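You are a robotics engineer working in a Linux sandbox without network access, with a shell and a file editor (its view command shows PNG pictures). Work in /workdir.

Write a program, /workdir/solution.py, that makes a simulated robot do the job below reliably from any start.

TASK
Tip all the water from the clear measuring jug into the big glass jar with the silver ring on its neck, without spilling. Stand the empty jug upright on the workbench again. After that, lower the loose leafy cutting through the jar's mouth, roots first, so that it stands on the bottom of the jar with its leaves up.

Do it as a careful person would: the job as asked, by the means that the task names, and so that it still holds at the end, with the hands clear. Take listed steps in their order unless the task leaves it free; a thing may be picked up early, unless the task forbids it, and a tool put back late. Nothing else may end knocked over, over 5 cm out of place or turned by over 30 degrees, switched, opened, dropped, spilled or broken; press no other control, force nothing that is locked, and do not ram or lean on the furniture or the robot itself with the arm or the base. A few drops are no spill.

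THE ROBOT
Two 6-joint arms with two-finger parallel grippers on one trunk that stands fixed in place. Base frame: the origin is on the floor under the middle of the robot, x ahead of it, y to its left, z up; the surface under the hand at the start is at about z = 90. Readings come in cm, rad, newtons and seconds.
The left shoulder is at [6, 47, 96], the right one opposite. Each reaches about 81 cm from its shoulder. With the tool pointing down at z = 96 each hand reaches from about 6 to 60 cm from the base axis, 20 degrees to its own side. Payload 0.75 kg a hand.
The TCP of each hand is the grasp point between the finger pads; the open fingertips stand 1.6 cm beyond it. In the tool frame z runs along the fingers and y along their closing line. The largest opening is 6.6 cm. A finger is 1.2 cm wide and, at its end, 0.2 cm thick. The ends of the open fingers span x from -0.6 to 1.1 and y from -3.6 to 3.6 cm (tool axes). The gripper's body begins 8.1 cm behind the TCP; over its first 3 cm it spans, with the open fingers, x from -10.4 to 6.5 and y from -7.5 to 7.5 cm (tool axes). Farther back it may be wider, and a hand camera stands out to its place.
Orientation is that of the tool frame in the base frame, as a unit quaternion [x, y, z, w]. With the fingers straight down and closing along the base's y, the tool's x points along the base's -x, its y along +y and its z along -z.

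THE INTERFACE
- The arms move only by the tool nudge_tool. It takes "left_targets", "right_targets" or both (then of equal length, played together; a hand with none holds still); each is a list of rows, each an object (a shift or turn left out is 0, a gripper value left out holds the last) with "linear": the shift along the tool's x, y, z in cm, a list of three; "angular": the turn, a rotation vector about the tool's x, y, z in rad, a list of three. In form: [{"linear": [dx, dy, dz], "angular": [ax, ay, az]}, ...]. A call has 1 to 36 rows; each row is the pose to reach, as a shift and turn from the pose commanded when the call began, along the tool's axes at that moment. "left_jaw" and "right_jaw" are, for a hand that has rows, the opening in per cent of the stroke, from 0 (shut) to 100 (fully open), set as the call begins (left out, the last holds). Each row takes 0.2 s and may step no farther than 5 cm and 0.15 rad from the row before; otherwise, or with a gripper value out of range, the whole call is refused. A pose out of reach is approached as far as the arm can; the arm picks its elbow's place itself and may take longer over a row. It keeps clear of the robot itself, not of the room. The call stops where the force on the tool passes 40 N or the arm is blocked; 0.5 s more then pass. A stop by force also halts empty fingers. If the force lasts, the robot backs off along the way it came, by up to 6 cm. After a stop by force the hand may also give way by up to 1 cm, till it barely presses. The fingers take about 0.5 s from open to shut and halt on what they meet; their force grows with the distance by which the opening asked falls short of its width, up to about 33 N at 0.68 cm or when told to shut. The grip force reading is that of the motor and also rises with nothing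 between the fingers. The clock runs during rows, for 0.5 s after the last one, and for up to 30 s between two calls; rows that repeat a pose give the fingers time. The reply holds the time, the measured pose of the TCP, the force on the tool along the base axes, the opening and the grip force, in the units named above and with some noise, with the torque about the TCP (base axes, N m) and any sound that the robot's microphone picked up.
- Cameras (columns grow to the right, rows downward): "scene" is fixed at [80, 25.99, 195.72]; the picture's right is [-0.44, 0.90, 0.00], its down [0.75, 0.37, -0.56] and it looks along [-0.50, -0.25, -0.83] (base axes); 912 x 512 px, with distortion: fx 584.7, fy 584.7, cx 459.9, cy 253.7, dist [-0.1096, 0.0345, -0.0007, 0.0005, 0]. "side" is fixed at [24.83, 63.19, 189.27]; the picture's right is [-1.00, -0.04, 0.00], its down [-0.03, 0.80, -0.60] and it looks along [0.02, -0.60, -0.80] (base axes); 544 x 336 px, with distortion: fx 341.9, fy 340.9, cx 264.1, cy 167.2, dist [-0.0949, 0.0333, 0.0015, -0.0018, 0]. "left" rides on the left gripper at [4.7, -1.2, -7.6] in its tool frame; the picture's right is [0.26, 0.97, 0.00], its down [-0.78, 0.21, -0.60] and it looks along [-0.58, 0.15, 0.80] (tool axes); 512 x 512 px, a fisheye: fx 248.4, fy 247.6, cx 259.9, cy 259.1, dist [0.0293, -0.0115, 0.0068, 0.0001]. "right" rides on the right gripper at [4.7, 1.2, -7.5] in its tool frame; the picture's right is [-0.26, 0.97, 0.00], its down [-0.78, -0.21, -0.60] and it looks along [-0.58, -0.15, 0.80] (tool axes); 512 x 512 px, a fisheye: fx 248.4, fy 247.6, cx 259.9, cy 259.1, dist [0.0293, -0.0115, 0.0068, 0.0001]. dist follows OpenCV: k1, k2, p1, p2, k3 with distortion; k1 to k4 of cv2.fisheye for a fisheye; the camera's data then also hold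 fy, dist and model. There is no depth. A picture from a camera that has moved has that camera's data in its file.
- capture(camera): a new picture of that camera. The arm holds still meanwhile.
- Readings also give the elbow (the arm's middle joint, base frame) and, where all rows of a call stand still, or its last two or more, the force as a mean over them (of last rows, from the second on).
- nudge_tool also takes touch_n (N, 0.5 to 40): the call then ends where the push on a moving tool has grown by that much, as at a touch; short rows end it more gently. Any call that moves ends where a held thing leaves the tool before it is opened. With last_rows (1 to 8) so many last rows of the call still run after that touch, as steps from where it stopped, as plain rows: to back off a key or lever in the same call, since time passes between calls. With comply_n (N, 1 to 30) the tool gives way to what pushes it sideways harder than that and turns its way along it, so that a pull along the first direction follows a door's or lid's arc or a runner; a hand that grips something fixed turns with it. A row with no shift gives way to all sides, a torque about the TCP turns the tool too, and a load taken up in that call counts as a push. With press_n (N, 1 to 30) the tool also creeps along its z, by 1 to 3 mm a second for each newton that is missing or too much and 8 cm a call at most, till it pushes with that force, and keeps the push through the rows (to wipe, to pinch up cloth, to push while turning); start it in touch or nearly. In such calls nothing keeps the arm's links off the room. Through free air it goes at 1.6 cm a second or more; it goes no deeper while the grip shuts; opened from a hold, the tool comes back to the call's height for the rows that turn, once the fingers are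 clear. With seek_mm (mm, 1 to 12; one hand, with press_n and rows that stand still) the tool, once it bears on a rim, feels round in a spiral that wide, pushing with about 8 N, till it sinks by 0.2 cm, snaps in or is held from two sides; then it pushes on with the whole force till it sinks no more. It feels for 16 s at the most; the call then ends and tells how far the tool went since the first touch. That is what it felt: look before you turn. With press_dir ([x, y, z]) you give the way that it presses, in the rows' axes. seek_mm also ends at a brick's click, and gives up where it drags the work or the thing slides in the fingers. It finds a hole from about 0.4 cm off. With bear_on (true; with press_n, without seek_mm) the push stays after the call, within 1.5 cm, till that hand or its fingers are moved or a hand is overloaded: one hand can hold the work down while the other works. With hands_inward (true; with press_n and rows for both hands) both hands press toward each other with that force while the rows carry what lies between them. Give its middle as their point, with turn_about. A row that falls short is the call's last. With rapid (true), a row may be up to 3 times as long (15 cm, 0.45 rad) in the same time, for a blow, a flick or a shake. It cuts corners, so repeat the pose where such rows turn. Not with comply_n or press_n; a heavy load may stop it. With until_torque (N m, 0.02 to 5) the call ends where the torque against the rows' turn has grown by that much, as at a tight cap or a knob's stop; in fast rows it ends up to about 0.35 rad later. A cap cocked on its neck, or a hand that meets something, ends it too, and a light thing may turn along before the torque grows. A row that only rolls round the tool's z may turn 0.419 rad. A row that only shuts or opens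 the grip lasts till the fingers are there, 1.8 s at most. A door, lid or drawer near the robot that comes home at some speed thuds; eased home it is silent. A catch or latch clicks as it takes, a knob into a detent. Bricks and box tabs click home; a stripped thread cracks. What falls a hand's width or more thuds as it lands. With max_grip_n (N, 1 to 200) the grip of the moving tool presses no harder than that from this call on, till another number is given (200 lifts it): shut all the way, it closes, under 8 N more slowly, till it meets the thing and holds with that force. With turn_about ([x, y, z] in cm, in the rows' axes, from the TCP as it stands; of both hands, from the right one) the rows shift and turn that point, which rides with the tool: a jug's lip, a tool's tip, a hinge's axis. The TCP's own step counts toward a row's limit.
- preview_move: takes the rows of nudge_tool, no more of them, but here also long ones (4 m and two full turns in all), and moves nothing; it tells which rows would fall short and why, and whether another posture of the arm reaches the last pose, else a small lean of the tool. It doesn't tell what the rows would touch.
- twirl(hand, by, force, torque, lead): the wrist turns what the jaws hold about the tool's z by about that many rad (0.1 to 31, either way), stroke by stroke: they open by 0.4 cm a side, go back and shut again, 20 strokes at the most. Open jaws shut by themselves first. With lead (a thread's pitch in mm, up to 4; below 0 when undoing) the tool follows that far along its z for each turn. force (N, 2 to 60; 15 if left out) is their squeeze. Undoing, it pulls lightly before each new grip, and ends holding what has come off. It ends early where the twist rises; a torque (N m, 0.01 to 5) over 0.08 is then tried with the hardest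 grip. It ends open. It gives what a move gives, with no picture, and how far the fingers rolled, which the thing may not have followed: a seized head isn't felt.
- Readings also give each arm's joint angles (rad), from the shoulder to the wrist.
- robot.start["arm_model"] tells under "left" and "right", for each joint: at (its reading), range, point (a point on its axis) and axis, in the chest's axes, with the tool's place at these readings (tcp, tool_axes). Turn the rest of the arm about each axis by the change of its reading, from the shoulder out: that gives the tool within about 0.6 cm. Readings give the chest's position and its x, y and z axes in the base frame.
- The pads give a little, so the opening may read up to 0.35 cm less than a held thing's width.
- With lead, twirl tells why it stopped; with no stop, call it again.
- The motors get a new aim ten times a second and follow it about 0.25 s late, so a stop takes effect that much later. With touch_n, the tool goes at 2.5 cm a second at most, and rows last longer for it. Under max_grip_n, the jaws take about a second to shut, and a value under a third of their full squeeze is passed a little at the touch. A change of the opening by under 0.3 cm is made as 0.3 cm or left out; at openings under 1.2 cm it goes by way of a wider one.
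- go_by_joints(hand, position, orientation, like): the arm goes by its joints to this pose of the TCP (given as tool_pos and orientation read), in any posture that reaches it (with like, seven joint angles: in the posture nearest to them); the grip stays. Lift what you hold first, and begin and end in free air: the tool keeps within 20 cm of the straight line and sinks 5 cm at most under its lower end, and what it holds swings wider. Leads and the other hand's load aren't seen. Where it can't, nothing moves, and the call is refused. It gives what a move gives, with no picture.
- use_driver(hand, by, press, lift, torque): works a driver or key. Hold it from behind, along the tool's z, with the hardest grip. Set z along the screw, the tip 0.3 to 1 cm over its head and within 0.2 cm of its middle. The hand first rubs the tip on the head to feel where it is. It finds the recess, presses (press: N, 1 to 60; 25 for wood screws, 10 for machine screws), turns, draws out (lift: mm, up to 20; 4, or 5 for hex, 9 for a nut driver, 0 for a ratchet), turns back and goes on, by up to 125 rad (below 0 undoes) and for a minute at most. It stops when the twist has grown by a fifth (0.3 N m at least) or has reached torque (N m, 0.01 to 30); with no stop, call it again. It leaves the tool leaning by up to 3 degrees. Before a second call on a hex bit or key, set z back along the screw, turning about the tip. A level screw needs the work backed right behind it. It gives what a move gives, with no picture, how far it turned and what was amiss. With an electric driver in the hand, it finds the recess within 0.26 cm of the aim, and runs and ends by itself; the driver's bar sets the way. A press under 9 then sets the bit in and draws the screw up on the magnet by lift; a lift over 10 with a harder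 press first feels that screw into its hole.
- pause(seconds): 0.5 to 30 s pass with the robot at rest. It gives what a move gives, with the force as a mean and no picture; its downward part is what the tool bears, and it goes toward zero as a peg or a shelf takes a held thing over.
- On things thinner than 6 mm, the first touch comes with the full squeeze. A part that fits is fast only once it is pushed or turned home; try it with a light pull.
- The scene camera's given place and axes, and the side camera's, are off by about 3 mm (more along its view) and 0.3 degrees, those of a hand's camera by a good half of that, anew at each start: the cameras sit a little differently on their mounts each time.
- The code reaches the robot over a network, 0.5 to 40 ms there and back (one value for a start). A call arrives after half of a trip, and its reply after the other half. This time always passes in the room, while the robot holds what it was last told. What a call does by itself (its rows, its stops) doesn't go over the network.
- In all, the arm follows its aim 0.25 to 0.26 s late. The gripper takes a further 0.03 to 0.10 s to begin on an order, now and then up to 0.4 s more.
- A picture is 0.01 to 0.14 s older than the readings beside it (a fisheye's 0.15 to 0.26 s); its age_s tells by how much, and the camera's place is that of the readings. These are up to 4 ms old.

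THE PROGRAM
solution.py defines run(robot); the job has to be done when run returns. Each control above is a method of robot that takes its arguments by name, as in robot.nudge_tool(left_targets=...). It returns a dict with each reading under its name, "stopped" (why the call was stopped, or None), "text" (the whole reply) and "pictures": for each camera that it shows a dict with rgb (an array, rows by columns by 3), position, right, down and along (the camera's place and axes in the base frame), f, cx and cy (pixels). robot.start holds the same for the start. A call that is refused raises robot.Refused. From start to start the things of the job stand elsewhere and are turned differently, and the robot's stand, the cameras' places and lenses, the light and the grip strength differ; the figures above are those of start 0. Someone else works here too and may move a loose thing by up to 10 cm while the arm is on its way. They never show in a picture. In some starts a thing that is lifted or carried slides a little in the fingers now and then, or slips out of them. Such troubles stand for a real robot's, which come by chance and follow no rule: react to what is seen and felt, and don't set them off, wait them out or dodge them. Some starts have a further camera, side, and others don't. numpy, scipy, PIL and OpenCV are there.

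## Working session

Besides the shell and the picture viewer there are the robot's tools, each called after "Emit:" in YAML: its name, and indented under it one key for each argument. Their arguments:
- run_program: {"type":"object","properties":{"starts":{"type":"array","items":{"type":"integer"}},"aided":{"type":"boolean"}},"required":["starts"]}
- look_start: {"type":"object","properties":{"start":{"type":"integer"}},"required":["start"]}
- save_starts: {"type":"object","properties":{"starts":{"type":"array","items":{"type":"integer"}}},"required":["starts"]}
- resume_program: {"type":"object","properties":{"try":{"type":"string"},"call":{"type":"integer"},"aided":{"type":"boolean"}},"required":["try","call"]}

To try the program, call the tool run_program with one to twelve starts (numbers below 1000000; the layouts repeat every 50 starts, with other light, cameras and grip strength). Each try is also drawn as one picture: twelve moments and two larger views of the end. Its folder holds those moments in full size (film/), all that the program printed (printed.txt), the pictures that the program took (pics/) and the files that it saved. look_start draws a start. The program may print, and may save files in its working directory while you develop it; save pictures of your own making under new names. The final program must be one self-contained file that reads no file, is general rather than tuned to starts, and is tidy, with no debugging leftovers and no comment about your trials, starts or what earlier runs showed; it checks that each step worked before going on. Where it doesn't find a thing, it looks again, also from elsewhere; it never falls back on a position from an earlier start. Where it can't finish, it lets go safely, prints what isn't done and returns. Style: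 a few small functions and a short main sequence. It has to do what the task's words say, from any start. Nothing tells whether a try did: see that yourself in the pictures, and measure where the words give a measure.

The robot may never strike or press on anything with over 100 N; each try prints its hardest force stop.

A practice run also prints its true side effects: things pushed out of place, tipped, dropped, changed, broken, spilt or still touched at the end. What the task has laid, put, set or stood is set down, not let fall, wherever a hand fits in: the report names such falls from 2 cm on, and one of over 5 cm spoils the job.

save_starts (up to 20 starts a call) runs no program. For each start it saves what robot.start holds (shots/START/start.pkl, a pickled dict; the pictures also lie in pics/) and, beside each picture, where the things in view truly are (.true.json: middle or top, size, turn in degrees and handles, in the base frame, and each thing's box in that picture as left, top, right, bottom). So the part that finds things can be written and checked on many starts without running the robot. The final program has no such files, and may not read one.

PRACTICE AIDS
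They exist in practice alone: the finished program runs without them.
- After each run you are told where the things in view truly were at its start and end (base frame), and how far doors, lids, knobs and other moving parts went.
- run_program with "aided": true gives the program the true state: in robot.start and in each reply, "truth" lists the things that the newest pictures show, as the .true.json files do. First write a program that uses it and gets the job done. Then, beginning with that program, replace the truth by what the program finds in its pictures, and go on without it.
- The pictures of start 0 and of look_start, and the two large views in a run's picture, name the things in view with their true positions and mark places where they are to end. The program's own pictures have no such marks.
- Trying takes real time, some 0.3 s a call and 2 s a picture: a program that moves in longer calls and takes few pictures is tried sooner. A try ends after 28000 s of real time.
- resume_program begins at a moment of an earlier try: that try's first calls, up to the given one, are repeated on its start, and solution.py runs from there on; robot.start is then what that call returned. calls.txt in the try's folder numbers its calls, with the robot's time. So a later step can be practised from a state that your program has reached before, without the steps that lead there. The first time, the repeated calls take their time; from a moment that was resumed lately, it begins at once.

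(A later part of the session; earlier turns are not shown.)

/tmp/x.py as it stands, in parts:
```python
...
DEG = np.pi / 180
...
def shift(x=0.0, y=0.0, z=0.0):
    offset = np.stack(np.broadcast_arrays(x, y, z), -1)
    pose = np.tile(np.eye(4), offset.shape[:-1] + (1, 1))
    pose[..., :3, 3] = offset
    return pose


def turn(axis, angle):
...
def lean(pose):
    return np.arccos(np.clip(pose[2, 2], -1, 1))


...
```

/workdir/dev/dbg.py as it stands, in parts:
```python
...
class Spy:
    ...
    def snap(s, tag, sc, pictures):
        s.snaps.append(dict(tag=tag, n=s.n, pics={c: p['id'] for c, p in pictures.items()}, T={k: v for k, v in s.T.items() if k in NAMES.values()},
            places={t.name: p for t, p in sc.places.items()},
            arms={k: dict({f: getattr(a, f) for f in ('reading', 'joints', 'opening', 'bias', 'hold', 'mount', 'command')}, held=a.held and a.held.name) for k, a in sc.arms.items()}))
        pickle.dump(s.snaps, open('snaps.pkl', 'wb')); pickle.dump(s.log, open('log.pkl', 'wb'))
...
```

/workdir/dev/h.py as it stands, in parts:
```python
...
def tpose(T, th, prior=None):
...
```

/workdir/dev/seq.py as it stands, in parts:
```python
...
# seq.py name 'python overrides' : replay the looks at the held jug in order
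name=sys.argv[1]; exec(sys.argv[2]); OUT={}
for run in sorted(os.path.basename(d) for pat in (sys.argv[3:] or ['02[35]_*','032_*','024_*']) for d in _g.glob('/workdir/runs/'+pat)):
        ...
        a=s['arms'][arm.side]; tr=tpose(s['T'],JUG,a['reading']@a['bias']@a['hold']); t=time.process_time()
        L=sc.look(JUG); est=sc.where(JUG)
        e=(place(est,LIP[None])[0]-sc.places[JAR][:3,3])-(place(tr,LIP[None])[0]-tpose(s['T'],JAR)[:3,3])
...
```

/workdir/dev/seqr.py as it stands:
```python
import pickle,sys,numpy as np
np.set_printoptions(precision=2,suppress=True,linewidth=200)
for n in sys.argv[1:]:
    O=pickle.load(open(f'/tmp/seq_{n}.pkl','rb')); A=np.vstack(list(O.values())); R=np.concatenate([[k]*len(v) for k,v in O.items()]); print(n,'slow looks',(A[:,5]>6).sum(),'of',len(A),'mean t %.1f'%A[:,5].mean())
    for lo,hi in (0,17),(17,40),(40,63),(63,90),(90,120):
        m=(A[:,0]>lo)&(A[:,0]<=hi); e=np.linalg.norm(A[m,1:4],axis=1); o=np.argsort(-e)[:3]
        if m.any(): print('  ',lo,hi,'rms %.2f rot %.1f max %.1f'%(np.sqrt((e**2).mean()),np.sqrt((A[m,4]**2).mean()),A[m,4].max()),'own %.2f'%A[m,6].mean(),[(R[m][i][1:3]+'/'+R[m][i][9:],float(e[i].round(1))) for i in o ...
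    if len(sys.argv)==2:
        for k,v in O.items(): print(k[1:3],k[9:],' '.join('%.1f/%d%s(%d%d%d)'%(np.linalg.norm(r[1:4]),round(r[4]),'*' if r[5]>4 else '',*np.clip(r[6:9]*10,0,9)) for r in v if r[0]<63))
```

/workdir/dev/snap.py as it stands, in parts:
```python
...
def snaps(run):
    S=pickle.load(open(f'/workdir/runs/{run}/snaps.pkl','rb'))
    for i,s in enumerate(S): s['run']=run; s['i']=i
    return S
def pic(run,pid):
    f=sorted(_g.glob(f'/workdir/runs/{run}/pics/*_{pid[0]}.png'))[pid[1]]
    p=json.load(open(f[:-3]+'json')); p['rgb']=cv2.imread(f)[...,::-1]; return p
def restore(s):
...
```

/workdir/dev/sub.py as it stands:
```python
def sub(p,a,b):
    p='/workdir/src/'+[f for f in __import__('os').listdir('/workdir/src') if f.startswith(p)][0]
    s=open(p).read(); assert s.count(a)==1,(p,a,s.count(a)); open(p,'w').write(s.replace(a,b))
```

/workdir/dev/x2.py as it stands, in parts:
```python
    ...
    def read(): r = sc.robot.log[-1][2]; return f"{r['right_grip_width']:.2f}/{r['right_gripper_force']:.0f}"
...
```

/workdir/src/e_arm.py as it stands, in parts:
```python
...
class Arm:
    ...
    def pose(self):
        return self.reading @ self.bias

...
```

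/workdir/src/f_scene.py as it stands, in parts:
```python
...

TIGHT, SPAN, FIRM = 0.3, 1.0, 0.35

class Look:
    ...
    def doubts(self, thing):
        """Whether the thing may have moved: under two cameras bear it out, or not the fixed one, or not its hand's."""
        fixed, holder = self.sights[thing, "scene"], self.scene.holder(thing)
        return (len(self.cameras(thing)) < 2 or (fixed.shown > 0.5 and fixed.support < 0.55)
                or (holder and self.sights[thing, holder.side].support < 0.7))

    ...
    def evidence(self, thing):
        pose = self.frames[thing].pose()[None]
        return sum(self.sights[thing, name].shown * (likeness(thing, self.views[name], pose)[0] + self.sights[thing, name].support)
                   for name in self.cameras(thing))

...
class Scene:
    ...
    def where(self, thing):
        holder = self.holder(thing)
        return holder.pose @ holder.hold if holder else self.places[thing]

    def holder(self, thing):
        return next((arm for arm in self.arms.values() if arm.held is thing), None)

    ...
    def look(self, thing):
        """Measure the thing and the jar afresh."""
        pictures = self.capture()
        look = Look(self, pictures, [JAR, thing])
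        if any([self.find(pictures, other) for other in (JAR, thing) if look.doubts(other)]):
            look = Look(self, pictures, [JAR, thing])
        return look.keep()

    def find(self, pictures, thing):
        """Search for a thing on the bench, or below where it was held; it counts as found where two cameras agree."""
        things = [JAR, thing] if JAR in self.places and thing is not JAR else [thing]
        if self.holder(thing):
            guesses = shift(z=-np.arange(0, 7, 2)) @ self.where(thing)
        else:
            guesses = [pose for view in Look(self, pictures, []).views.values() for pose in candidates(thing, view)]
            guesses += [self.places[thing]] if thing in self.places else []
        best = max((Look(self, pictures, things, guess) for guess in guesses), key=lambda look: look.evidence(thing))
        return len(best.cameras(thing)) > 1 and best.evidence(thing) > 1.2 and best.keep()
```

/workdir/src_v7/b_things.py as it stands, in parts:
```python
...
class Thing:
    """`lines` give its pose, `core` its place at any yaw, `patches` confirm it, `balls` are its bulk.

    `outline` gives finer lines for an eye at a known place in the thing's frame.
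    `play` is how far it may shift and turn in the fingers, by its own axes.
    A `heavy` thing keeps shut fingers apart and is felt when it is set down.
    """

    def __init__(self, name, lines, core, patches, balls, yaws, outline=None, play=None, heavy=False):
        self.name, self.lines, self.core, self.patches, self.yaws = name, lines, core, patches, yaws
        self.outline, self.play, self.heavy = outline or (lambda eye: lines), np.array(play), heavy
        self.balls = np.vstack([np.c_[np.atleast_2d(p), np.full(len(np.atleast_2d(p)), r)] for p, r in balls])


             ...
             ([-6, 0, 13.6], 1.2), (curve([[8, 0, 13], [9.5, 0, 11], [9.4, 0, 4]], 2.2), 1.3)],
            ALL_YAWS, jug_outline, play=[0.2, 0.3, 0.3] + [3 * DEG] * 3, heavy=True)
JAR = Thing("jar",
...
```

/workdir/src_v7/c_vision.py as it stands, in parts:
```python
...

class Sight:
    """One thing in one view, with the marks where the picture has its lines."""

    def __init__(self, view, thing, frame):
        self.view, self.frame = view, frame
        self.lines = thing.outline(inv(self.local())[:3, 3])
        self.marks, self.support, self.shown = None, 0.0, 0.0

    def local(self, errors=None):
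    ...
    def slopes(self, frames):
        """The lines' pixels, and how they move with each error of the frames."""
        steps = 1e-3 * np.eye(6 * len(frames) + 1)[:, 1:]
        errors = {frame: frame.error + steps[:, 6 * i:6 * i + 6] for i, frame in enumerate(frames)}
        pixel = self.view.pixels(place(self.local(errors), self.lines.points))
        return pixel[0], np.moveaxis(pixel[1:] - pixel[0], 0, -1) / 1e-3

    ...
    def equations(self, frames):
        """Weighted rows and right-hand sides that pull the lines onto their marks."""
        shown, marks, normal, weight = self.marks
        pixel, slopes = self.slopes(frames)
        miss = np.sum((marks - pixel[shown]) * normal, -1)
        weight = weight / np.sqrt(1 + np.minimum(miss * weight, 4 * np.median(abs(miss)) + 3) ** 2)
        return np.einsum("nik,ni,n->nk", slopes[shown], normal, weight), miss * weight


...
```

View /workdir/pics/a.png

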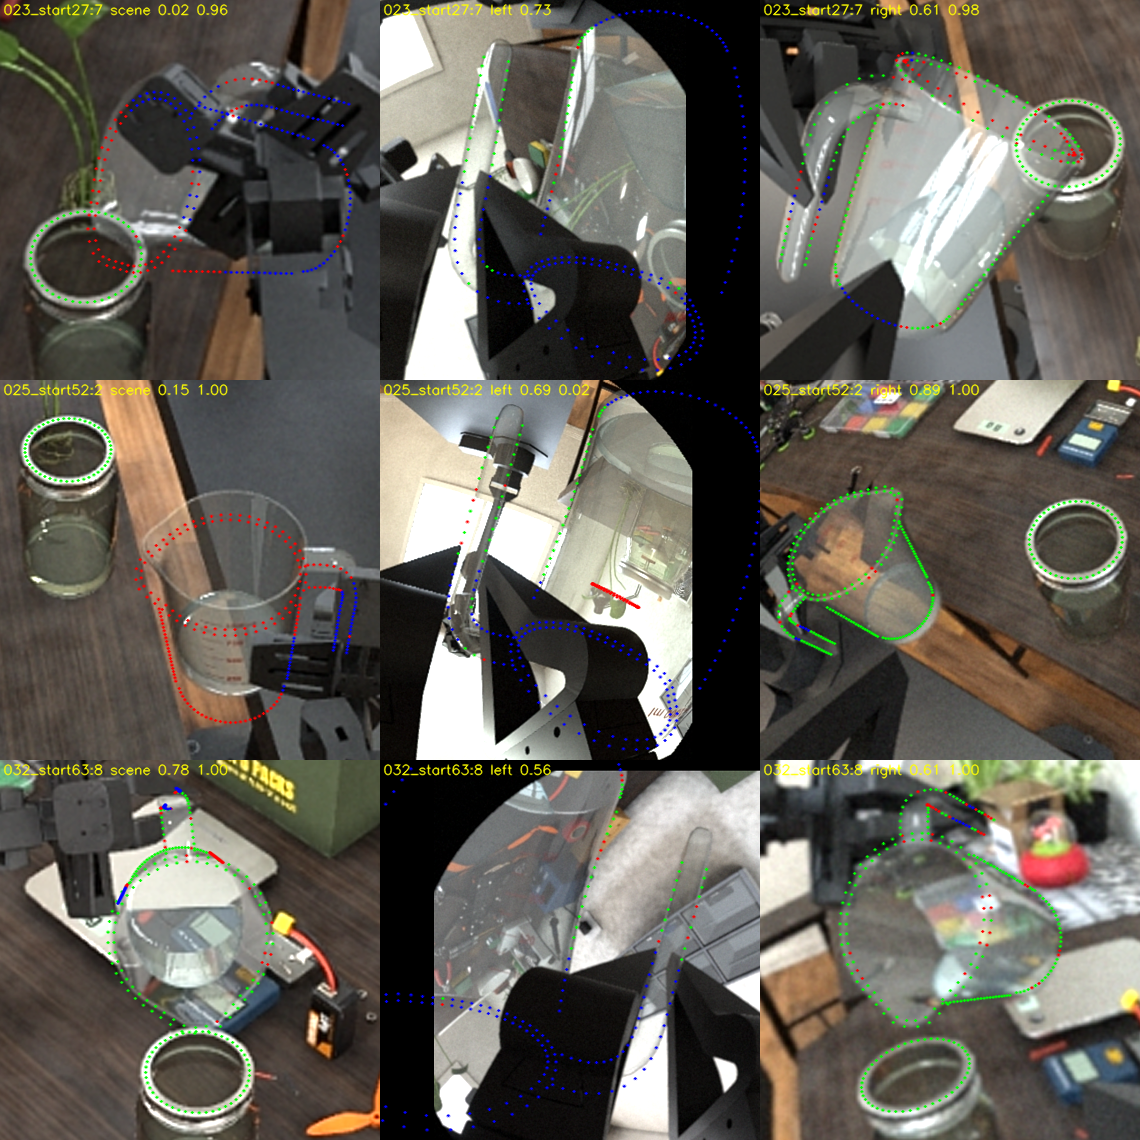

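```bash
cd /workdir; python - <<'E'
exec(open('dev/sub.py').read())
sub('c','''        return np.einsum("nik,ni,n->nk", slopes[shown], normal, weight), miss * weight
''','''        both = np.c_[np.einsum("nik,ni->nk", slopes[shown], normal), miss] * weight[:, None]
        if not self.lines.radius.any():
            swell = SWELL * weight * np.sum((marks - marks.mean(0)) * normal, -1)
            both = EDGE * both - EDGE * np.outer(swell, swell @ both) * (1 - (1 + EDGE ** 2 * swell @ swell) ** -0.5) / (swell @ swell)
        return both[:, :-1], both[:, -1]
''')
sub('c','''class Sight:''','''SWELL, EDGE = 1e-6, 1


class Sight:''')
E
N='Look.doubts=lambda s,t:False'
(python dev/seq.py e3 "$N;EDGE=.3" &  python dev/seq.py s3 "$N;SWELL=.03"; wait) 2>&1 | tail; python dev/seqr.py e3 s3
```

```text
e3 slow looks 0 of 291 mean t 1.2
   0 17 rms 0.69 rot 3.3 max 21.3 own 0.74 [('23/27', 2.7), ('25/57', 2.5), ('23/53', 1.8)]
   17 40 rms 0.37 rot 2.0 max 3.9 own 0.72 [('24/51', 0.7), ('25/56', 0.6), ('23/24', 0.6)]
   40 63 rms 0.42 rot 2.4 max 5.3 own 0.75 [('32/63', 1.0), ('24/55', 1.0), ('24/55', 0.9)]
   63 90 rms 0.45 rot 2.3 max 5.6 own 0.73 [('25/52', 1.0), ('24/51', 0.7), ('23/24', 0.7)]
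   90 120 rms 0.51 rot 2.1 max 3.7 own 0.73 [('25/52', 1.3), ('32/65', 0.8), ('32/69', 0.8)]
s3 slow looks 0 of 291 mean t 1.2
   0 17 rms 0.75 rot 3.6 max 23.1 own 0.75 [('23/27', 3.7), ('25/57', 1.9), ('25/54', 1.6)]
   17 40 rms 0.43 rot 1.9 max 3.9 own 0.71 [('25/76', 1.0), ('32/66', 1.0), ('25/76', 0.9)]
   40 63 rms 0.49 rot 2.2 max 5.7 own 0.75 [('32/63', 1.3), ('32/63', 1.0), ('24/51', 0.9)]
   63 90 rms 0.51 rot 2.3 max 6.4 own 0.75 [('24/55', 1.2), ('25/76', 1.0), ('24/51', 0.8)]
   90 120 rms 0.46 rot 2.0 max 3.6 own 0.72 [('32/65', 1.0), ('32/69', 0.9), ('23/62', 0.8)]
```

```bash
cd /workdir; N='Look.doubts=lambda s,t:False'
(python dev/seq.py e15 "$N;EDGE=.15" &  python dev/seq.py e3f "$N;EDGE=.3;FIRM=.6;TIGHT=.4"; wait) 2>&1 | tail; python dev/seqr.py e15 e3f
```

```text
e15 slow looks 0 of 291 mean t 1.3
   0 17 rms 0.91 rot 3.9 max 14.4 own 0.72 [('23/27', 3.7), ('23/27', 2.6), ('25/57', 2.6)]
   17 40 rms 0.52 rot 3.4 max 11.4 own 0.68 [('23/27', 1.8), ('23/27', 1.7), ('32/68', 1.0)]
   40 63 rms 0.67 rot 3.8 max 12.6 own 0.71 [('23/27', 2.2), ('23/27', 2.2), ('24/55', 1.6)]
   63 90 rms 0.70 rot 3.8 max 12.2 own 0.69 [('23/27', 2.0), ('24/55', 1.6), ('24/55', 1.5)]
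   90 120 rms 0.69 rot 3.3 max 8.1 own 0.67 [('23/24', 1.2), ('23/23', 1.1), ('25/57', 1.1)]
e3f slow looks 0 of 291 mean t 1.4
   0 17 rms 0.68 rot 3.3 max 21.3 own 0.77 [('23/27', 2.7), ('25/57', 2.5), ('23/53', 1.8)]
   17 40 rms 0.39 rot 2.1 max 4.3 own 0.76 [('25/76', 0.7), ('24/51', 0.7), ('23/28', 0.6)]
   40 63 rms 0.45 rot 2.4 max 5.1 own 0.80 [('32/63', 1.3), ('32/63', 0.9), ('25/76', 0.9)]
   63 90 rms 0.43 rot 2.3 max 5.0 own 0.77 [('24/58', 0.8), ('25/52', 0.8), ('23/53', 0.7)]
   90 120 rms 0.44 rot 1.9 max 3.4 own 0.74 [('32/65', 0.9), ('25/52', 0.8), ('23/24', 0.7)]
```

```bash
cd /workdir; N='Look.doubts=lambda s,t:False'
(python dev/seq.py e15f "$N;EDGE=.15;FIRM=1;TIGHT=.3" &  python dev/seq.py e15b "$N;EDGE=.15;FIRM=1;TIGHT=1;SPAN=1e-9"; wait) 2>&1 | tail; python dev/seqr.py e15f e15b
```

```text
Still running in the background as job /tmp/bash_jobs.1000/93ccc3a7e963 (pid 9885).
```

```bash
cat /tmp/bash_jobs.1000/93ccc3a7e963/stdout; cd /workdir; python dev/seqr.py e3f | tail -28; grep -E " pour>fetch |plan|!!" runs/023_start27/log.txt | head -8 | cut -c1-280
```

```text
e15f slow looks 0 of 291 mean t 1.5
   0 17 rms 0.82 rot 3.1 max 14.4 own 0.75 [('23/27', 3.7), ('25/57', 2.6), ('23/53', 2.5)]
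   17 40 rms 0.49 rot 2.4 max 5.0 own 0.76 [('32/66', 1.7), ('32/66', 1.4), ('24/58', 0.7)]
   40 63 rms 0.44 rot 2.6 max 4.6 own 0.77 [('32/63', 1.2), ('23/62', 0.8), ('23/24', 0.7)]
   63 90 rms 0.44 rot 2.5 max 5.1 own 0.76 [('23/28', 0.9), ('23/24', 0.8), ('25/57', 0.7)]
   90 120 rms 0.52 rot 2.5 max 5.0 own 0.75 [('23/24', 1.1), ('25/57', 0.9), ('23/62', 0.8)]
e15b slow looks 0 of 291 mean t 1.9
   0 17 rms 0.83 rot 3.3 max 14.4 own 0.76 [('23/27', 3.7), ('25/57', 2.6), ('23/53', 2.5)]
   17 40 rms 0.46 rot 2.5 max 4.7 own 0.77 [('25/76', 1.2), ('25/76', 0.9), ('25/63', 0.8)]
   40 63 rms 0.47 rot 2.7 max 4.9 own 0.80 [('32/63', 1.1), ('24/64', 1.1), ('25/63', 0.8)]
   63 90 rms 0.45 rot 2.4 max 4.6 own 0.77 [('23/28', 1.0), ('23/53', 0.8), ('24/58', 0.8)]
   90 120 rms 0.51 rot 2.5 max 5.0 own 0.77 [('24/51', 1.3), ('32/65', 0.8), ('23/24', 0.8)]
23 23 0.3/1(786) 0.2/2(678) 0.8/5(887) 0.2/2(875) 0.2/1(587) 0.5/3(667) 0.3/2(867) 0.5/3(767)
23 24 1.0/4(876) 0.3/1(876) 0.2/1(866) 0.4/1(766) 0.5/2(675) 0.5/2(795) 0.5/2(896) 0.6/3(877)
23 25 1.2/2(684) 0.2/1(586) 0.1/1(576) 0.3/1(476) 0.3/1(587) 0.1/1(576) 0.3/4(678) 0.2/2(688)
23 27 2.7/21(873) 0.3/2(776) 0.3/2(788) 0.7/2(788) 0.2/1(877) 0.3/1(786) 0.4/2(776) 0.3/1(666)
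23 28 0.4/2(887) 0.3/2(886) 0.3/2(887) 0.2/1(876) 0.2/1(885) 0.6/2(976) 0.5/3(876) 0.2/1(886)
23 53 1.8/2(775) 0.8/2(875) 0.2/2(678) 0.1/2(786) 0.2/2(887) 0.3/3(856) 0.4/3(776) 0.2/1(787)
23 62 0.6/2(897) 0.5/1(688) 0.3/1(796) 0.2/3(787) 0.4/1(777) 0.5/1(667) 0.5/1(767) 0.3/2(855)
23 71 1.1/4(877) 0.1/1(786) 0.3/1(866) 0.1/1(775) 0.3/1(765) 0.6/2(757) 0.6/3(968) 0.4/3(868)
24 51 0.7/3(786) 0.5/2(784) 0.8/4(774) 0.6/4(674)
24 55 0.4/1(676) 0.3/1(487) 0.3/1(665) 0.5/1(564)
24 58 0.6/2(887) 0.4/2(986) 0.5/2(895) 0.3/2(785)
24 64 0.5/2(786) 0.5/3(786) 0.5/2(887) 0.4/2(976)
25 50 0.4/2(786) 0.6/1(785) 0.3/2(897) 0.2/0(886) 0.2/1(686) 0.2/1(868) 0.3/2(967) 0.3/2(857)
25 52 0.3/0(582) 0.3/1(597) 0.4/1(787) 0.1/2(588) 0.4/2(776) 0.2/1(876) 0.1/1(656) 0.3/1(766)
25 54 1.6/2(684) 0.9/1(774) 0.2/2(678) 0.5/2(766) 0.4/2(776) 0.3/1(665) 0.4/1(665) 0.2/1(666)
25 56 0.6/1(874) 0.2/2(985) 0.2/1(777) 0.3/2(985) 0.6/3(886) 0.4/2(767) 0.2/1(986) 0.3/1(977)
25 57 2.5/9(766) 0.7/2(964) 0.2/3(986) 0.6/3(986) 0.4/3(986) 0.5/3(966) 0.2/2(876) 0.2/3(685)
25 59 1.0/1(884) 0.5/3(787) 1.2/4(686) 0.3/2(675) 0.2/1(675) 0.2/1(877) 0.4/1(965) 0.2/2(864)
25 60 0.7/3(984) 0.9/3(884) 0.3/1(988) 0.1/0(885) 0.3/1(986) 0.3/1(886) 0.2/2(785) 0.2/1(666)
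25 61 0.4/2(982) 0.2/1(793) 0.4/2(866) 0.7/4(884) 0.4/1(776) 0.4/1(775) 0.6/2(975) 0.5/2(864)
25 63 0.5/3(976) 0.1/1(876) 0.4/2(670) 0.3/2(576) 0.1/1(786) 0.5/2(776) 0.4/3(976) 0.6/3(875)
25 76 0.6/2(778) 0.2/1(776) 0.7/2(686) 0.8/2(786) 0.3/2(667) 0.7/4(636) 0.4/3(666) 0.9/4(773)
32 63 1.5/11(976) 0.1/1(776) 0.2/1(681) 0.5/3(677) 0.3/3(776) 0.5/2(876) 0.7/2(775) 0.8/3(676) 1.3/3(666) 0.9/5(665)
32 65 0.3/2(673) 0.0/1(777) 0.3/1(577) 0.5/3(686) 0.5/4(776) 0.3/2(786) 0.3/2(786) 0.1/2(867) 0.2/2(757) 0.3/3(875) 0.2/3(866)
32 66 0.2/1(888) 0.3/1(789) 0.3/2(888) 0.1/2(988) 0.3/1(875) 0.5/1(785) 0.4/3(786) 0.3/1(776) 0.3/2(865) 0.3/2(865)
32 67 0.2/1(793) 0.7/2(793) 0.4/2(796) 0.2/3(765) 0.3/2(776) 0.2/2(775) 0.3/2(874) 0.3/3(785)
32 68 0.4/4(961) 0.3/3(886) 0.2/1(877) 0.1/1(766) 0.4/4(766) 0.3/1(867) 0.4/2(867) 0.2/2(977) 0.4/2(956) 0.3/3(976) 0.2/2(987) 0.3/2(986)
32 69 1.3/3(797) 0.7/1(693) 0.4/3(575) 0.1/1(577) 0.3/2(777) 0.1/1(886) 0.2/2(886) 0.2/3(777)
  plan jug 0.58 ('left', array([ 9.5 , -0.6 ,  9.44]), 35, -151)
5 n39 t72 pour>fetch jar/s:1.00*1.0 jar/r:0.65*1.0 jug/s:0.82*0.7 jug/l:0.75*0.2 jug/r:0.29*0.9 ev 1.0 | tilt 13 true [14.62 34.43 16.51] err [ 1.5  -3.    0.04] was [ 0.87 -2.67  2.39] rot [-25.   2.  -2.] w 0.87 b [ 0.6 -0.2 -0.2  4.9  3.7  3.5]
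  plan jug 0.41 ('left', array([ 9.85, -0.16,  9.38]), 27, -150)
6 n46 t83 pour>fetch jar/s:1.00*1.0 jar/r:1.00*1.0 jug/s:0.84*0.6 jug/l:0.72*0.2 jug/r:0.73*0.9 ev 2.1 | tilt 17 true [16.24 31.58 17.09] err [-0.14 -0.05 -0.19] was [-0.1  -0.15 -0.14] rot [-0. -0.  0.] w 0.87 b [ 0.3 -0.2  0.   4.1  3.2  2.4]
7 n51 t91 pour>fetch jar/s:1.00*1.0 jar/l:0.00*0.8 jar/r:1.00*1.0 jug/s:0.56*0.8 jug/l:0.82*0.2 jug/r:0.85*1.0 ev 2.1 | tilt 4 true [-12.38  18.75  21.03] err [-0.3   0.7   0.07] was [-0.26 -0.06  0.27] rot [-3. -2.  5.] w 0.87 b [ 0.2 -0.2 -0.1  2.   2.4  1.8]
7 n51 t91 pour>fetch jar/s:1.00*1.0 jar/r:1.00*1.0 jug/s:0.52*0.8 jug/l:0.60*0.2 jug/r:0.85*1.0 ev 2.0 | tilt 4 true [-12.24  18.47  21.05] err [-0.47  0.89  0.03] was [-0.43  1.13  0.01] rot [-1. -2.  5.] w 0.87 b [ 0.8 -0.4 -0.1  3.   4.5  0.7]
8 n56 t109 pour>fetch jar/s:1.00*1.0 jar/r:1.00*1.0 jug/s:0.79*0.8 jug/l:0.83*0.2 jug/r:0.81*0.6 ev 1.9 | tilt 8 true [-7.81 -5.48 20.44] err [-0.22  0.28 -0.84] was [-0.36  1.02 -0.15] rot [ 1. -1.  3.] w 0.87 b [ 1.3 -0.4  0.2  2.8  3.3  0.2]
18 n143 t250 plant>survey jar/s:1.00*1.0 jar/r:0.66*1.0 ev 3.1 | err [  0.4    0.24   0.02 -20.53] jar [0.4  0.24] b [-0.7 -0.4  0.   1.2 -3.4  3. ]
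```

```bash
cd /workdir; python - <<'E'
exec(open('dev/sub.py').read())
sub('c','''        both = np.c_[np.einsum("nik,ni->nk", slopes[shown], normal), miss] * weight[:, None]
        if not self.lines.radius.any():
            swell = SWELL * weight * np.sum((marks - marks.mean(0)) * normal, -1)
            both = EDGE * both - EDGE * np.outer(swell, swell @ both) * (1 - (1 + EDGE ** 2 * swell @ swell) ** -0.5) / (swell @ swell)
        return both[:, :-1], both[:, -1]
''','''        weight *= 1 if self.lines.radius.any() else EDGE
        return np.einsum("nik,ni,n->nk", slopes[shown], normal, weight), miss * weight
''')
sub('c','SWELL, EDGE = 1e-6, 1','EDGE = 0.35')
sub('f','TIGHT, SPAN, FIRM = 0.3, 1.0, 0.35','TIGHT, SPAN, FIRM, MARGIN = 0.35, 1.0, 0.45, 1.1')
sub('f','self.find(pictures, other) for other','self.find(pictures, other, MARGIN * look.evidence(other)) for other')
sub('f','def find(self, pictures, thing):','def find(self, pictures, thing, least=0):')
sub('f','best.evidence(thing) > 1.2 and','best.evidence(thing) > max(least, 1.2) and')
s=open('dev/seq.py').read()
s=s.replace("exec(sys.argv[2]);","INJ=0; exec(sys.argv[2]); rng=np.random.default_rng(1);")
s=s.replace("        L=sc.look(JUG)","""        if INJ and 28<lean(tr)/DEG<40:
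            arm.hold=inv(arm.pose)@shift(z=rng.uniform(.5,1.5))@arm.pose@turn('y',rng.uniform(-10,10)*DEG)@arm.hold
        L=sc.look(JUG)""")
open('dev/seq.py','w').write(s)
E
(python dev/seq.py m1 "pass" &  python dev/seq.py m1i "INJ=1"; wait) 2>&1 | tail; python dev/seqr.py m1 m1i;  python dev/seqr.py m1i | tail -28
```

```text
Still running in the background as job /tmp/bash_jobs.1000/2db0392599a2 (pid 10090).
```

```bash
ps aux | grep seq.py | head; ls -la /tmp/seq_m1*; cat /tmp/bash_jobs.1000/2db0392599a2/stdout
```

```text
agent    10450  0.0  0.0   4320  2676 ?        S    22:02   0:00 grep seq.py
ls: cannot access '/tmp/seq_m1*': No such file or directory
```

```bash
cat /tmp/bash_jobs.1000/2db0392599a2/stdout; cd /workdir; python - <<'E'
import pickle,numpy as np
O=pickle.load(open('/tmp/seq_m1.pkl','rb')); t=np.vstack(list(O.values()))[:,5]; print(np.percentile(t,[10,50,70,80,90,99]))
E
```

```text
m1 slow looks 100 of 291 mean t 4.6
   0 17 rms 0.72 rot 3.6 max 24.6 own 0.75 [('23/27', 3.0), ('32/63', 2.5), ('25/57', 2.3)]
   17 40 rms 0.50 rot 2.0 max 3.8 own 0.73 [('32/66', 1.6), ('32/63', 1.2), ('32/63', 1.1)]
   40 63 rms 0.53 rot 2.4 max 5.7 own 0.73 [('32/63', 1.7), ('32/63', 1.3), ('32/63', 1.3)]
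   63 90 rms 0.43 rot 2.2 max 5.6 own 0.76 [('25/63', 0.8), ('25/59', 0.7), ('25/63', 0.7)]
   90 120 rms 0.48 rot 2.1 max 3.9 own 0.73 [('32/65', 0.9), ('25/52', 0.9), ('32/69', 0.8)]
m1i slow looks 110 of 291 mean t 4.9
   0 17 rms 0.72 rot 3.6 max 24.6 own 0.75 [('23/27', 3.0), ('32/63', 2.5), ('25/57', 2.3)]
   17 40 rms 0.49 rot 2.8 max 7.1 own 0.72 [('32/66', 1.6), ('32/63', 1.2), ('25/63', 0.9)]
   40 63 rms 0.53 rot 2.8 max 7.5 own 0.72 [('32/63', 1.7), ('32/63', 1.1), ('32/63', 1.1)]
   63 90 rms 0.44 rot 2.3 max 7.0 own 0.74 [('25/63', 0.8), ('25/63', 0.7), ('25/59', 0.6)]
   90 120 rms 0.41 rot 2.3 max 4.9 own 0.72 [('25/52', 0.9), ('32/65', 0.7), ('23/24', 0.6)]
23 23 0.3/1(786) 0.3/2*(578) 0.9/5(776) 0.3/2(885) 0.2/1(787) 0.4/7(857) 0.4/5(756) 0.5/4*(557)
23 24 0.9/4(876) 0.3/1(876) 0.2/1*(666) 0.4/1(776) 0.6/2(776) 0.1/7(894) 0.4/4(996) 0.6/2(977)
23 25 0.5/2*(585) 0.5/1*(586) 0.2/1*(486) 0.3/1*(376) 0.3/2*(587) 0.2/1*(476) 0.4/4*(677) 0.1/1(788)
23 27 3.0/25*(672) 0.2/1(786) 0.1/1*(688) 0.7/1(888) 0.3/1(877) 0.3/2*(586) 0.2/0*(576) 0.5/1*(667)
23 28 0.4/2(986) 0.4/2(786) 0.2/2(786) 0.3/1(876) 0.2/1(785) 0.7/3*(976) 0.4/3(886) 0.2/1(875)
23 53 1.6/2*(675) 0.7/1(774) 0.2/2(778) 0.1/2(787) 0.2/2(787) 0.1/7*(065) 0.7/5*(365) 0.6/5*(176)
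23 62 0.5/2(886) 0.5/1(788) 0.3/1(797) 0.1/2*(686) 0.4/1(787) 0.5/2*(866) 0.8/4*(477) 0.8/3*(666)
23 71 0.6/6*(587) 0.2/2*(485) 0.3/2*(476) 0.6/3*(486) 0.4/1*(486) 0.4/1(767) 0.6/3(777) 0.5/2*(768)
24 51 0.8/4(786) 0.5/3(785) 0.8/4(774) 0.6/4*(574)
24 55 0.4/1*(577) 0.4/1*(586) 0.4/1*(666) 0.7/2(766)
24 58 0.6/2(887) 0.3/2*(887) 0.4/2(786) 0.2/2*(685)
24 64 0.5/3(785) 0.8/2*(786) 0.6/2(987) 0.4/2(885)
25 50 0.4/2(886) 0.4/2(784) 0.3/2(887) 0.2/0(786) 0.2/1*(675) 0.1/2*(868) 0.2/2(877) 0.2/2(868)
25 52 0.6/1*(692) 0.4/1*(697) 0.4/1(788) 0.2/1*(698) 0.5/3*(687) 0.2/1*(976) 0.2/1*(665) 0.2/1(756)
25 54 1.4/2(784) 0.8/1(774) 0.3/2*(678) 0.4/2(866) 0.4/2(776) 0.1/1*(675) 0.3/2*(566) 0.2/1(767)
25 56 0.4/2(883) 0.5/2(983) 0.2/1(777) 0.4/2(985) 0.7/3(787) 0.1/1*(667) 0.1/2(877) 0.4/2(766)
25 57 2.3/9(967) 0.8/3(975) 0.2/4(786) 0.7/4(887) 0.5/3(986) 0.8/6*(666) 0.3/1*(876) 0.5/2(875)
25 59 0.5/2(985) 0.4/3(997) 1.2/4*(686) 0.2/2(775) 0.2/2(775) 0.3/2*(976) 0.4/2(866) 0.3/2*(664)
25 60 0.8/2(984) 0.9/2(984) 0.3/1(887) 0.1/1(885) 0.3/1(995) 0.4/2(886) 0.1/2(775) 0.3/1*(656)
25 61 0.4/2(982) 0.2/1(782) 0.4/2(777) 0.7/4(885) 0.4/1(776) 0.2/1*(785) 0.1/0(785) 0.1/1(865)
25 63 0.5/3(976) 0.1/1(776) 1.0/3*(570) 0.5/3(765) 0.4/2*(676) 0.9/3*(676) 0.5/3*(586) 1.0/4*(575)
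25 76 0.6/2*(871) 0.2/1(786) 0.6/2(786) 0.3/2(776) 0.5/2(776) 0.4/4*(015) 0.2/3*(266) 0.9/4*(473)
32 63 1.4/11(876) 0.1/2*(676) 2.5/2*(370) 1.4/3*(356) 1.2/2*(375) 0.8/4*(576) 0.6/3*(576) 1.1/3*(467) 1.7/5*(467) 1.1/8*(556)
32 65 1.7/2(974) 0.5/1(777) 0.3/1*(587) 0.3/2(775) 0.4/4*(586) 0.2/2*(676) 0.3/1(776) 0.1/1*(867) 0.2/1(757) 0.2/2(786) 0.3/2(765)
32 66 0.2/1(788) 0.3/1(879) 0.2/2(988) 0.1/2(787) 1.6/3(783) 0.5/1(785) 0.2/3(785) 0.8/2(876) 0.4/3(765) 0.5/3(785)
32 67 0.2/1(883) 0.4/1(894) 0.3/2*(696) 0.2/3(866) 0.3/2(776) 0.3/2*(775) 0.3/2(885) 0.5/2(785)
32 68 0.4/4(861) 0.3/2(986) 0.2/1(877) 0.1/1(766) 0.2/4(776) 0.3/2(866) 0.5/6(856) 0.2/2*(987) 0.4/2(956) 0.3/3*(976) 0.3/2*(987) 0.3/2*(896)
32 69 0.6/3*(698) 0.3/1(993) 0.3/5*(675) 0.1/1*(577) 0.4/1(887) 0.0/1*(786) 0.1/1(787) 0.4/3(866)
[ 0.94628343  1.45557167  8.96450904 10.43926981 11.61732308 13.71206043]
```

```bash
cd /workdir; python - <<'E'
exec(open('dev/sub.py').read())
sub('f','self.sights[thing, holder.side].support < 0.7','self.sights[thing, holder.side].support < thing.plain')
sub('b','''    A `heavy` thing''','''    `plain` is the least support that a right fit has in the picture of the hand that holds it.
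    A `heavy` thing''')
sub('b','play=None, heavy=False):','play=None, plain=0.7, heavy=False):')
sub('b','''self.outline, self.play, self.heavy = outline or (lambda eye: lines), np.array(play), heavy''','''self.outline, self.play, self.plain, self.heavy = outline or (lambda eye: lines), np.array(play), plain, heavy''')
sub('b','[3 * DEG] * 3, heavy=True)','[3 * DEG] * 3, plain=0.42, heavy=True)')
E
cat > dev/seqc.py <<'E'
exec(open('/workdir/dev/snap.py').read())
import time
name=sys.argv[1]; exec(sys.argv[2]); OUT={}
for run in sorted(os.path.basename(d) for pat in (sys.argv[3:] or ['02[235]_*','032_*']) for d in _g.glob('/workdir/runs/'+pat)):
    P=[s for s in snaps(run) if s['tag'] in('plant','plant>fetch') and any(a['held']=='cutting' for a in s['arms'].values())]
    sc,_=restore(P[0]); sc.places[JAR]=P[-1]['places']['jar']; arm=sc.holder(CUTTING); rows=[]
    for s in P:
        for k,a in sc.arms.items():
            for f in 'reading','joints','opening': setattr(a,f,s['arms'][k][f])
        pics={c:pic(run,i) for c,i in s['pics'].items()}; sc.capture=lambda:pics; t=time.process_time()
        L=sc.look(CUTTING); est=sc.where(CUTTING); tr=tpose(s['T'],CUTTING,est)
        e=(est[:3,3]-sc.places[JAR][:3,3])-(tr[:3,3]-tpose(s['T'],JAR)[:3,3])
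        rows.append([tr[2,3]-90,*e,norm((tr-tpose(s['T'],JAR))[:2,3]),time.process_time()-t,L.sights[CUTTING,arm.side].support])
    OUT[run]=np.array(rows)
A=np.vstack(list(OUT.values())); R=np.concatenate([[k]*len(v) for k,v in OUT.items()]); print(name,'slow',(A[:,5]>4).sum(),len(A))
for lab,m in ('carry',A[:,4]>3),('mouth',(A[:,4]<=3)&(A[:,0]>17)),('in',(A[:,4]<=3)&(A[:,0]<=17)):
    e=norm(A[m,1:3],axis=1); z=abs(A[m,3]); print('  ',lab,m.sum(),'mean',A[m,1:4].mean(0),'rms',np.sqrt((A[m,1:4]**2).mean(0)),[(R[m][i][1:3]+'/'+R[m][i][9:],float(e[i].round(1))) for i in np.argsort(-e)[:3]],[(R[m][i][1:3]+'/'+R[m][i][9:],float(z[i].round(1))) for i in np.argsort(-z)[:3]])
E
(python dev/seqc.py base "TIGHT=1;SPAN=1e-9;FIRM=1;MARGIN=0" > /tmp/c1 &  python dev/seqc.py new "pass" > /tmp/c2; wait) 2>&1 | tail; cat /tmp/c1 /tmp/c2
```

```text
Still running in the background as job /tmp/bash_jobs.1000/f2b867426e6d (pid 10521).
```

```bash
cat /tmp/bash_jobs.1000/f2b867426e6d/stdout; cd /workdir; (timeout 570 python dev/seq.py m2 "pass" '02[5]_*' '032_*' &  timeout 570 python dev/seq.py m2i "INJ=1" '02[5]_*' '032_*'; wait) 2>&1 | tail; python dev/seqr.py m2 m2i
```

```text
base slow 18 330
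   carry 97 mean [ 0.02  0.   -0.16] rms [0.19 0.29 0.27] [('22/0', 1.3), ('25/50', 0.8), ('32/67', 0.7)] [('25/57', 0.7), ('23/27', 0.6), ('25/52', 0.6)]
   mouth 140 mean [ 0.03 -0.01 -0.2 ] rms [0.19 0.2  0.27] [('23/71', 2.2), ('23/71', 0.6), ('22/19', 0.5)] [('23/71', 1.0), ('32/63', 0.8), ('25/63', 0.7)]
   in 93 mean [ 0.05 -0.01 -0.17] rms [0.17 0.14 0.21] [('25/63', 1.0), ('32/63', 0.6), ('25/57', 0.5)] [('25/57', 0.6), ('25/57', 0.6), ('25/57', 0.5)]
new slow 15 330
   carry 97 mean [ 0.04  0.01 -0.14] rms [0.19 0.27 0.27] [('22/9', 1.3), ('22/0', 0.9), ('32/67', 0.7)] [('22/9', 0.8), ('32/66', 0.7), ('23/27', 0.6)]
   mouth 140 mean [ 0.   -0.02 -0.17] rms [0.25 0.24 0.29] [('23/71', 2.3), ('23/71', 1.6), ('23/71', 1.5)] [('23/71', 1.1), ('23/71', 0.7), ('23/71', 0.7)]
   in 93 mean [ 0.04 -0.01 -0.17] rms [0.15 0.14 0.22] [('32/63', 0.8), ('25/63', 0.7), ('22/19', 0.5)] [('25/57', 0.5), ('25/57', 0.4), ('25/57', 0.4)]
m2 slow looks 5 of 175 mean t 1.8
   0 17 rms 0.60 rot 2.7 max 10.6 own 0.79 [('25/57', 2.3), ('32/65', 1.7), ('25/54', 1.4)]
   17 40 rms 0.44 rot 2.0 max 3.8 own 0.76 [('32/66', 1.6), ('25/57', 0.7), ('25/52', 0.7)]
   40 63 rms 0.42 rot 2.1 max 4.8 own 0.77 [('32/63', 1.1), ('25/63', 0.8), ('32/63', 0.7)]
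   63 90 rms 0.48 rot 2.3 max 3.9 own 0.77 [('25/63', 0.9), ('25/59', 0.7), ('25/63', 0.7)]
   90 120 rms 0.52 rot 2.2 max 3.9 own 0.75 [('32/65', 0.9), ('25/52', 0.9), ('32/69', 0.8)]Traceback (most recent call last):
  File "/workdir/dev/seqr.py", line 4, in <module>
    O=pickle.load(open(f'/tmp/seq_{n}.pkl','rb')); A=np.vstack(list(O.values())); R=np.concatenate([[k]*len(v) for k,v in O.items()]); print(n,'slow looks',(A[:,5]>6).sum(),'of',len(A),'mean t %.1f'%A[:,5].mean())
                  ~~~~^^^^^^^^^^^^^^^^^^^^^^^^^^
FileNotFoundError: [Errno 2] No such file or directory: '/tmp/seq_m2i.pkl'
```

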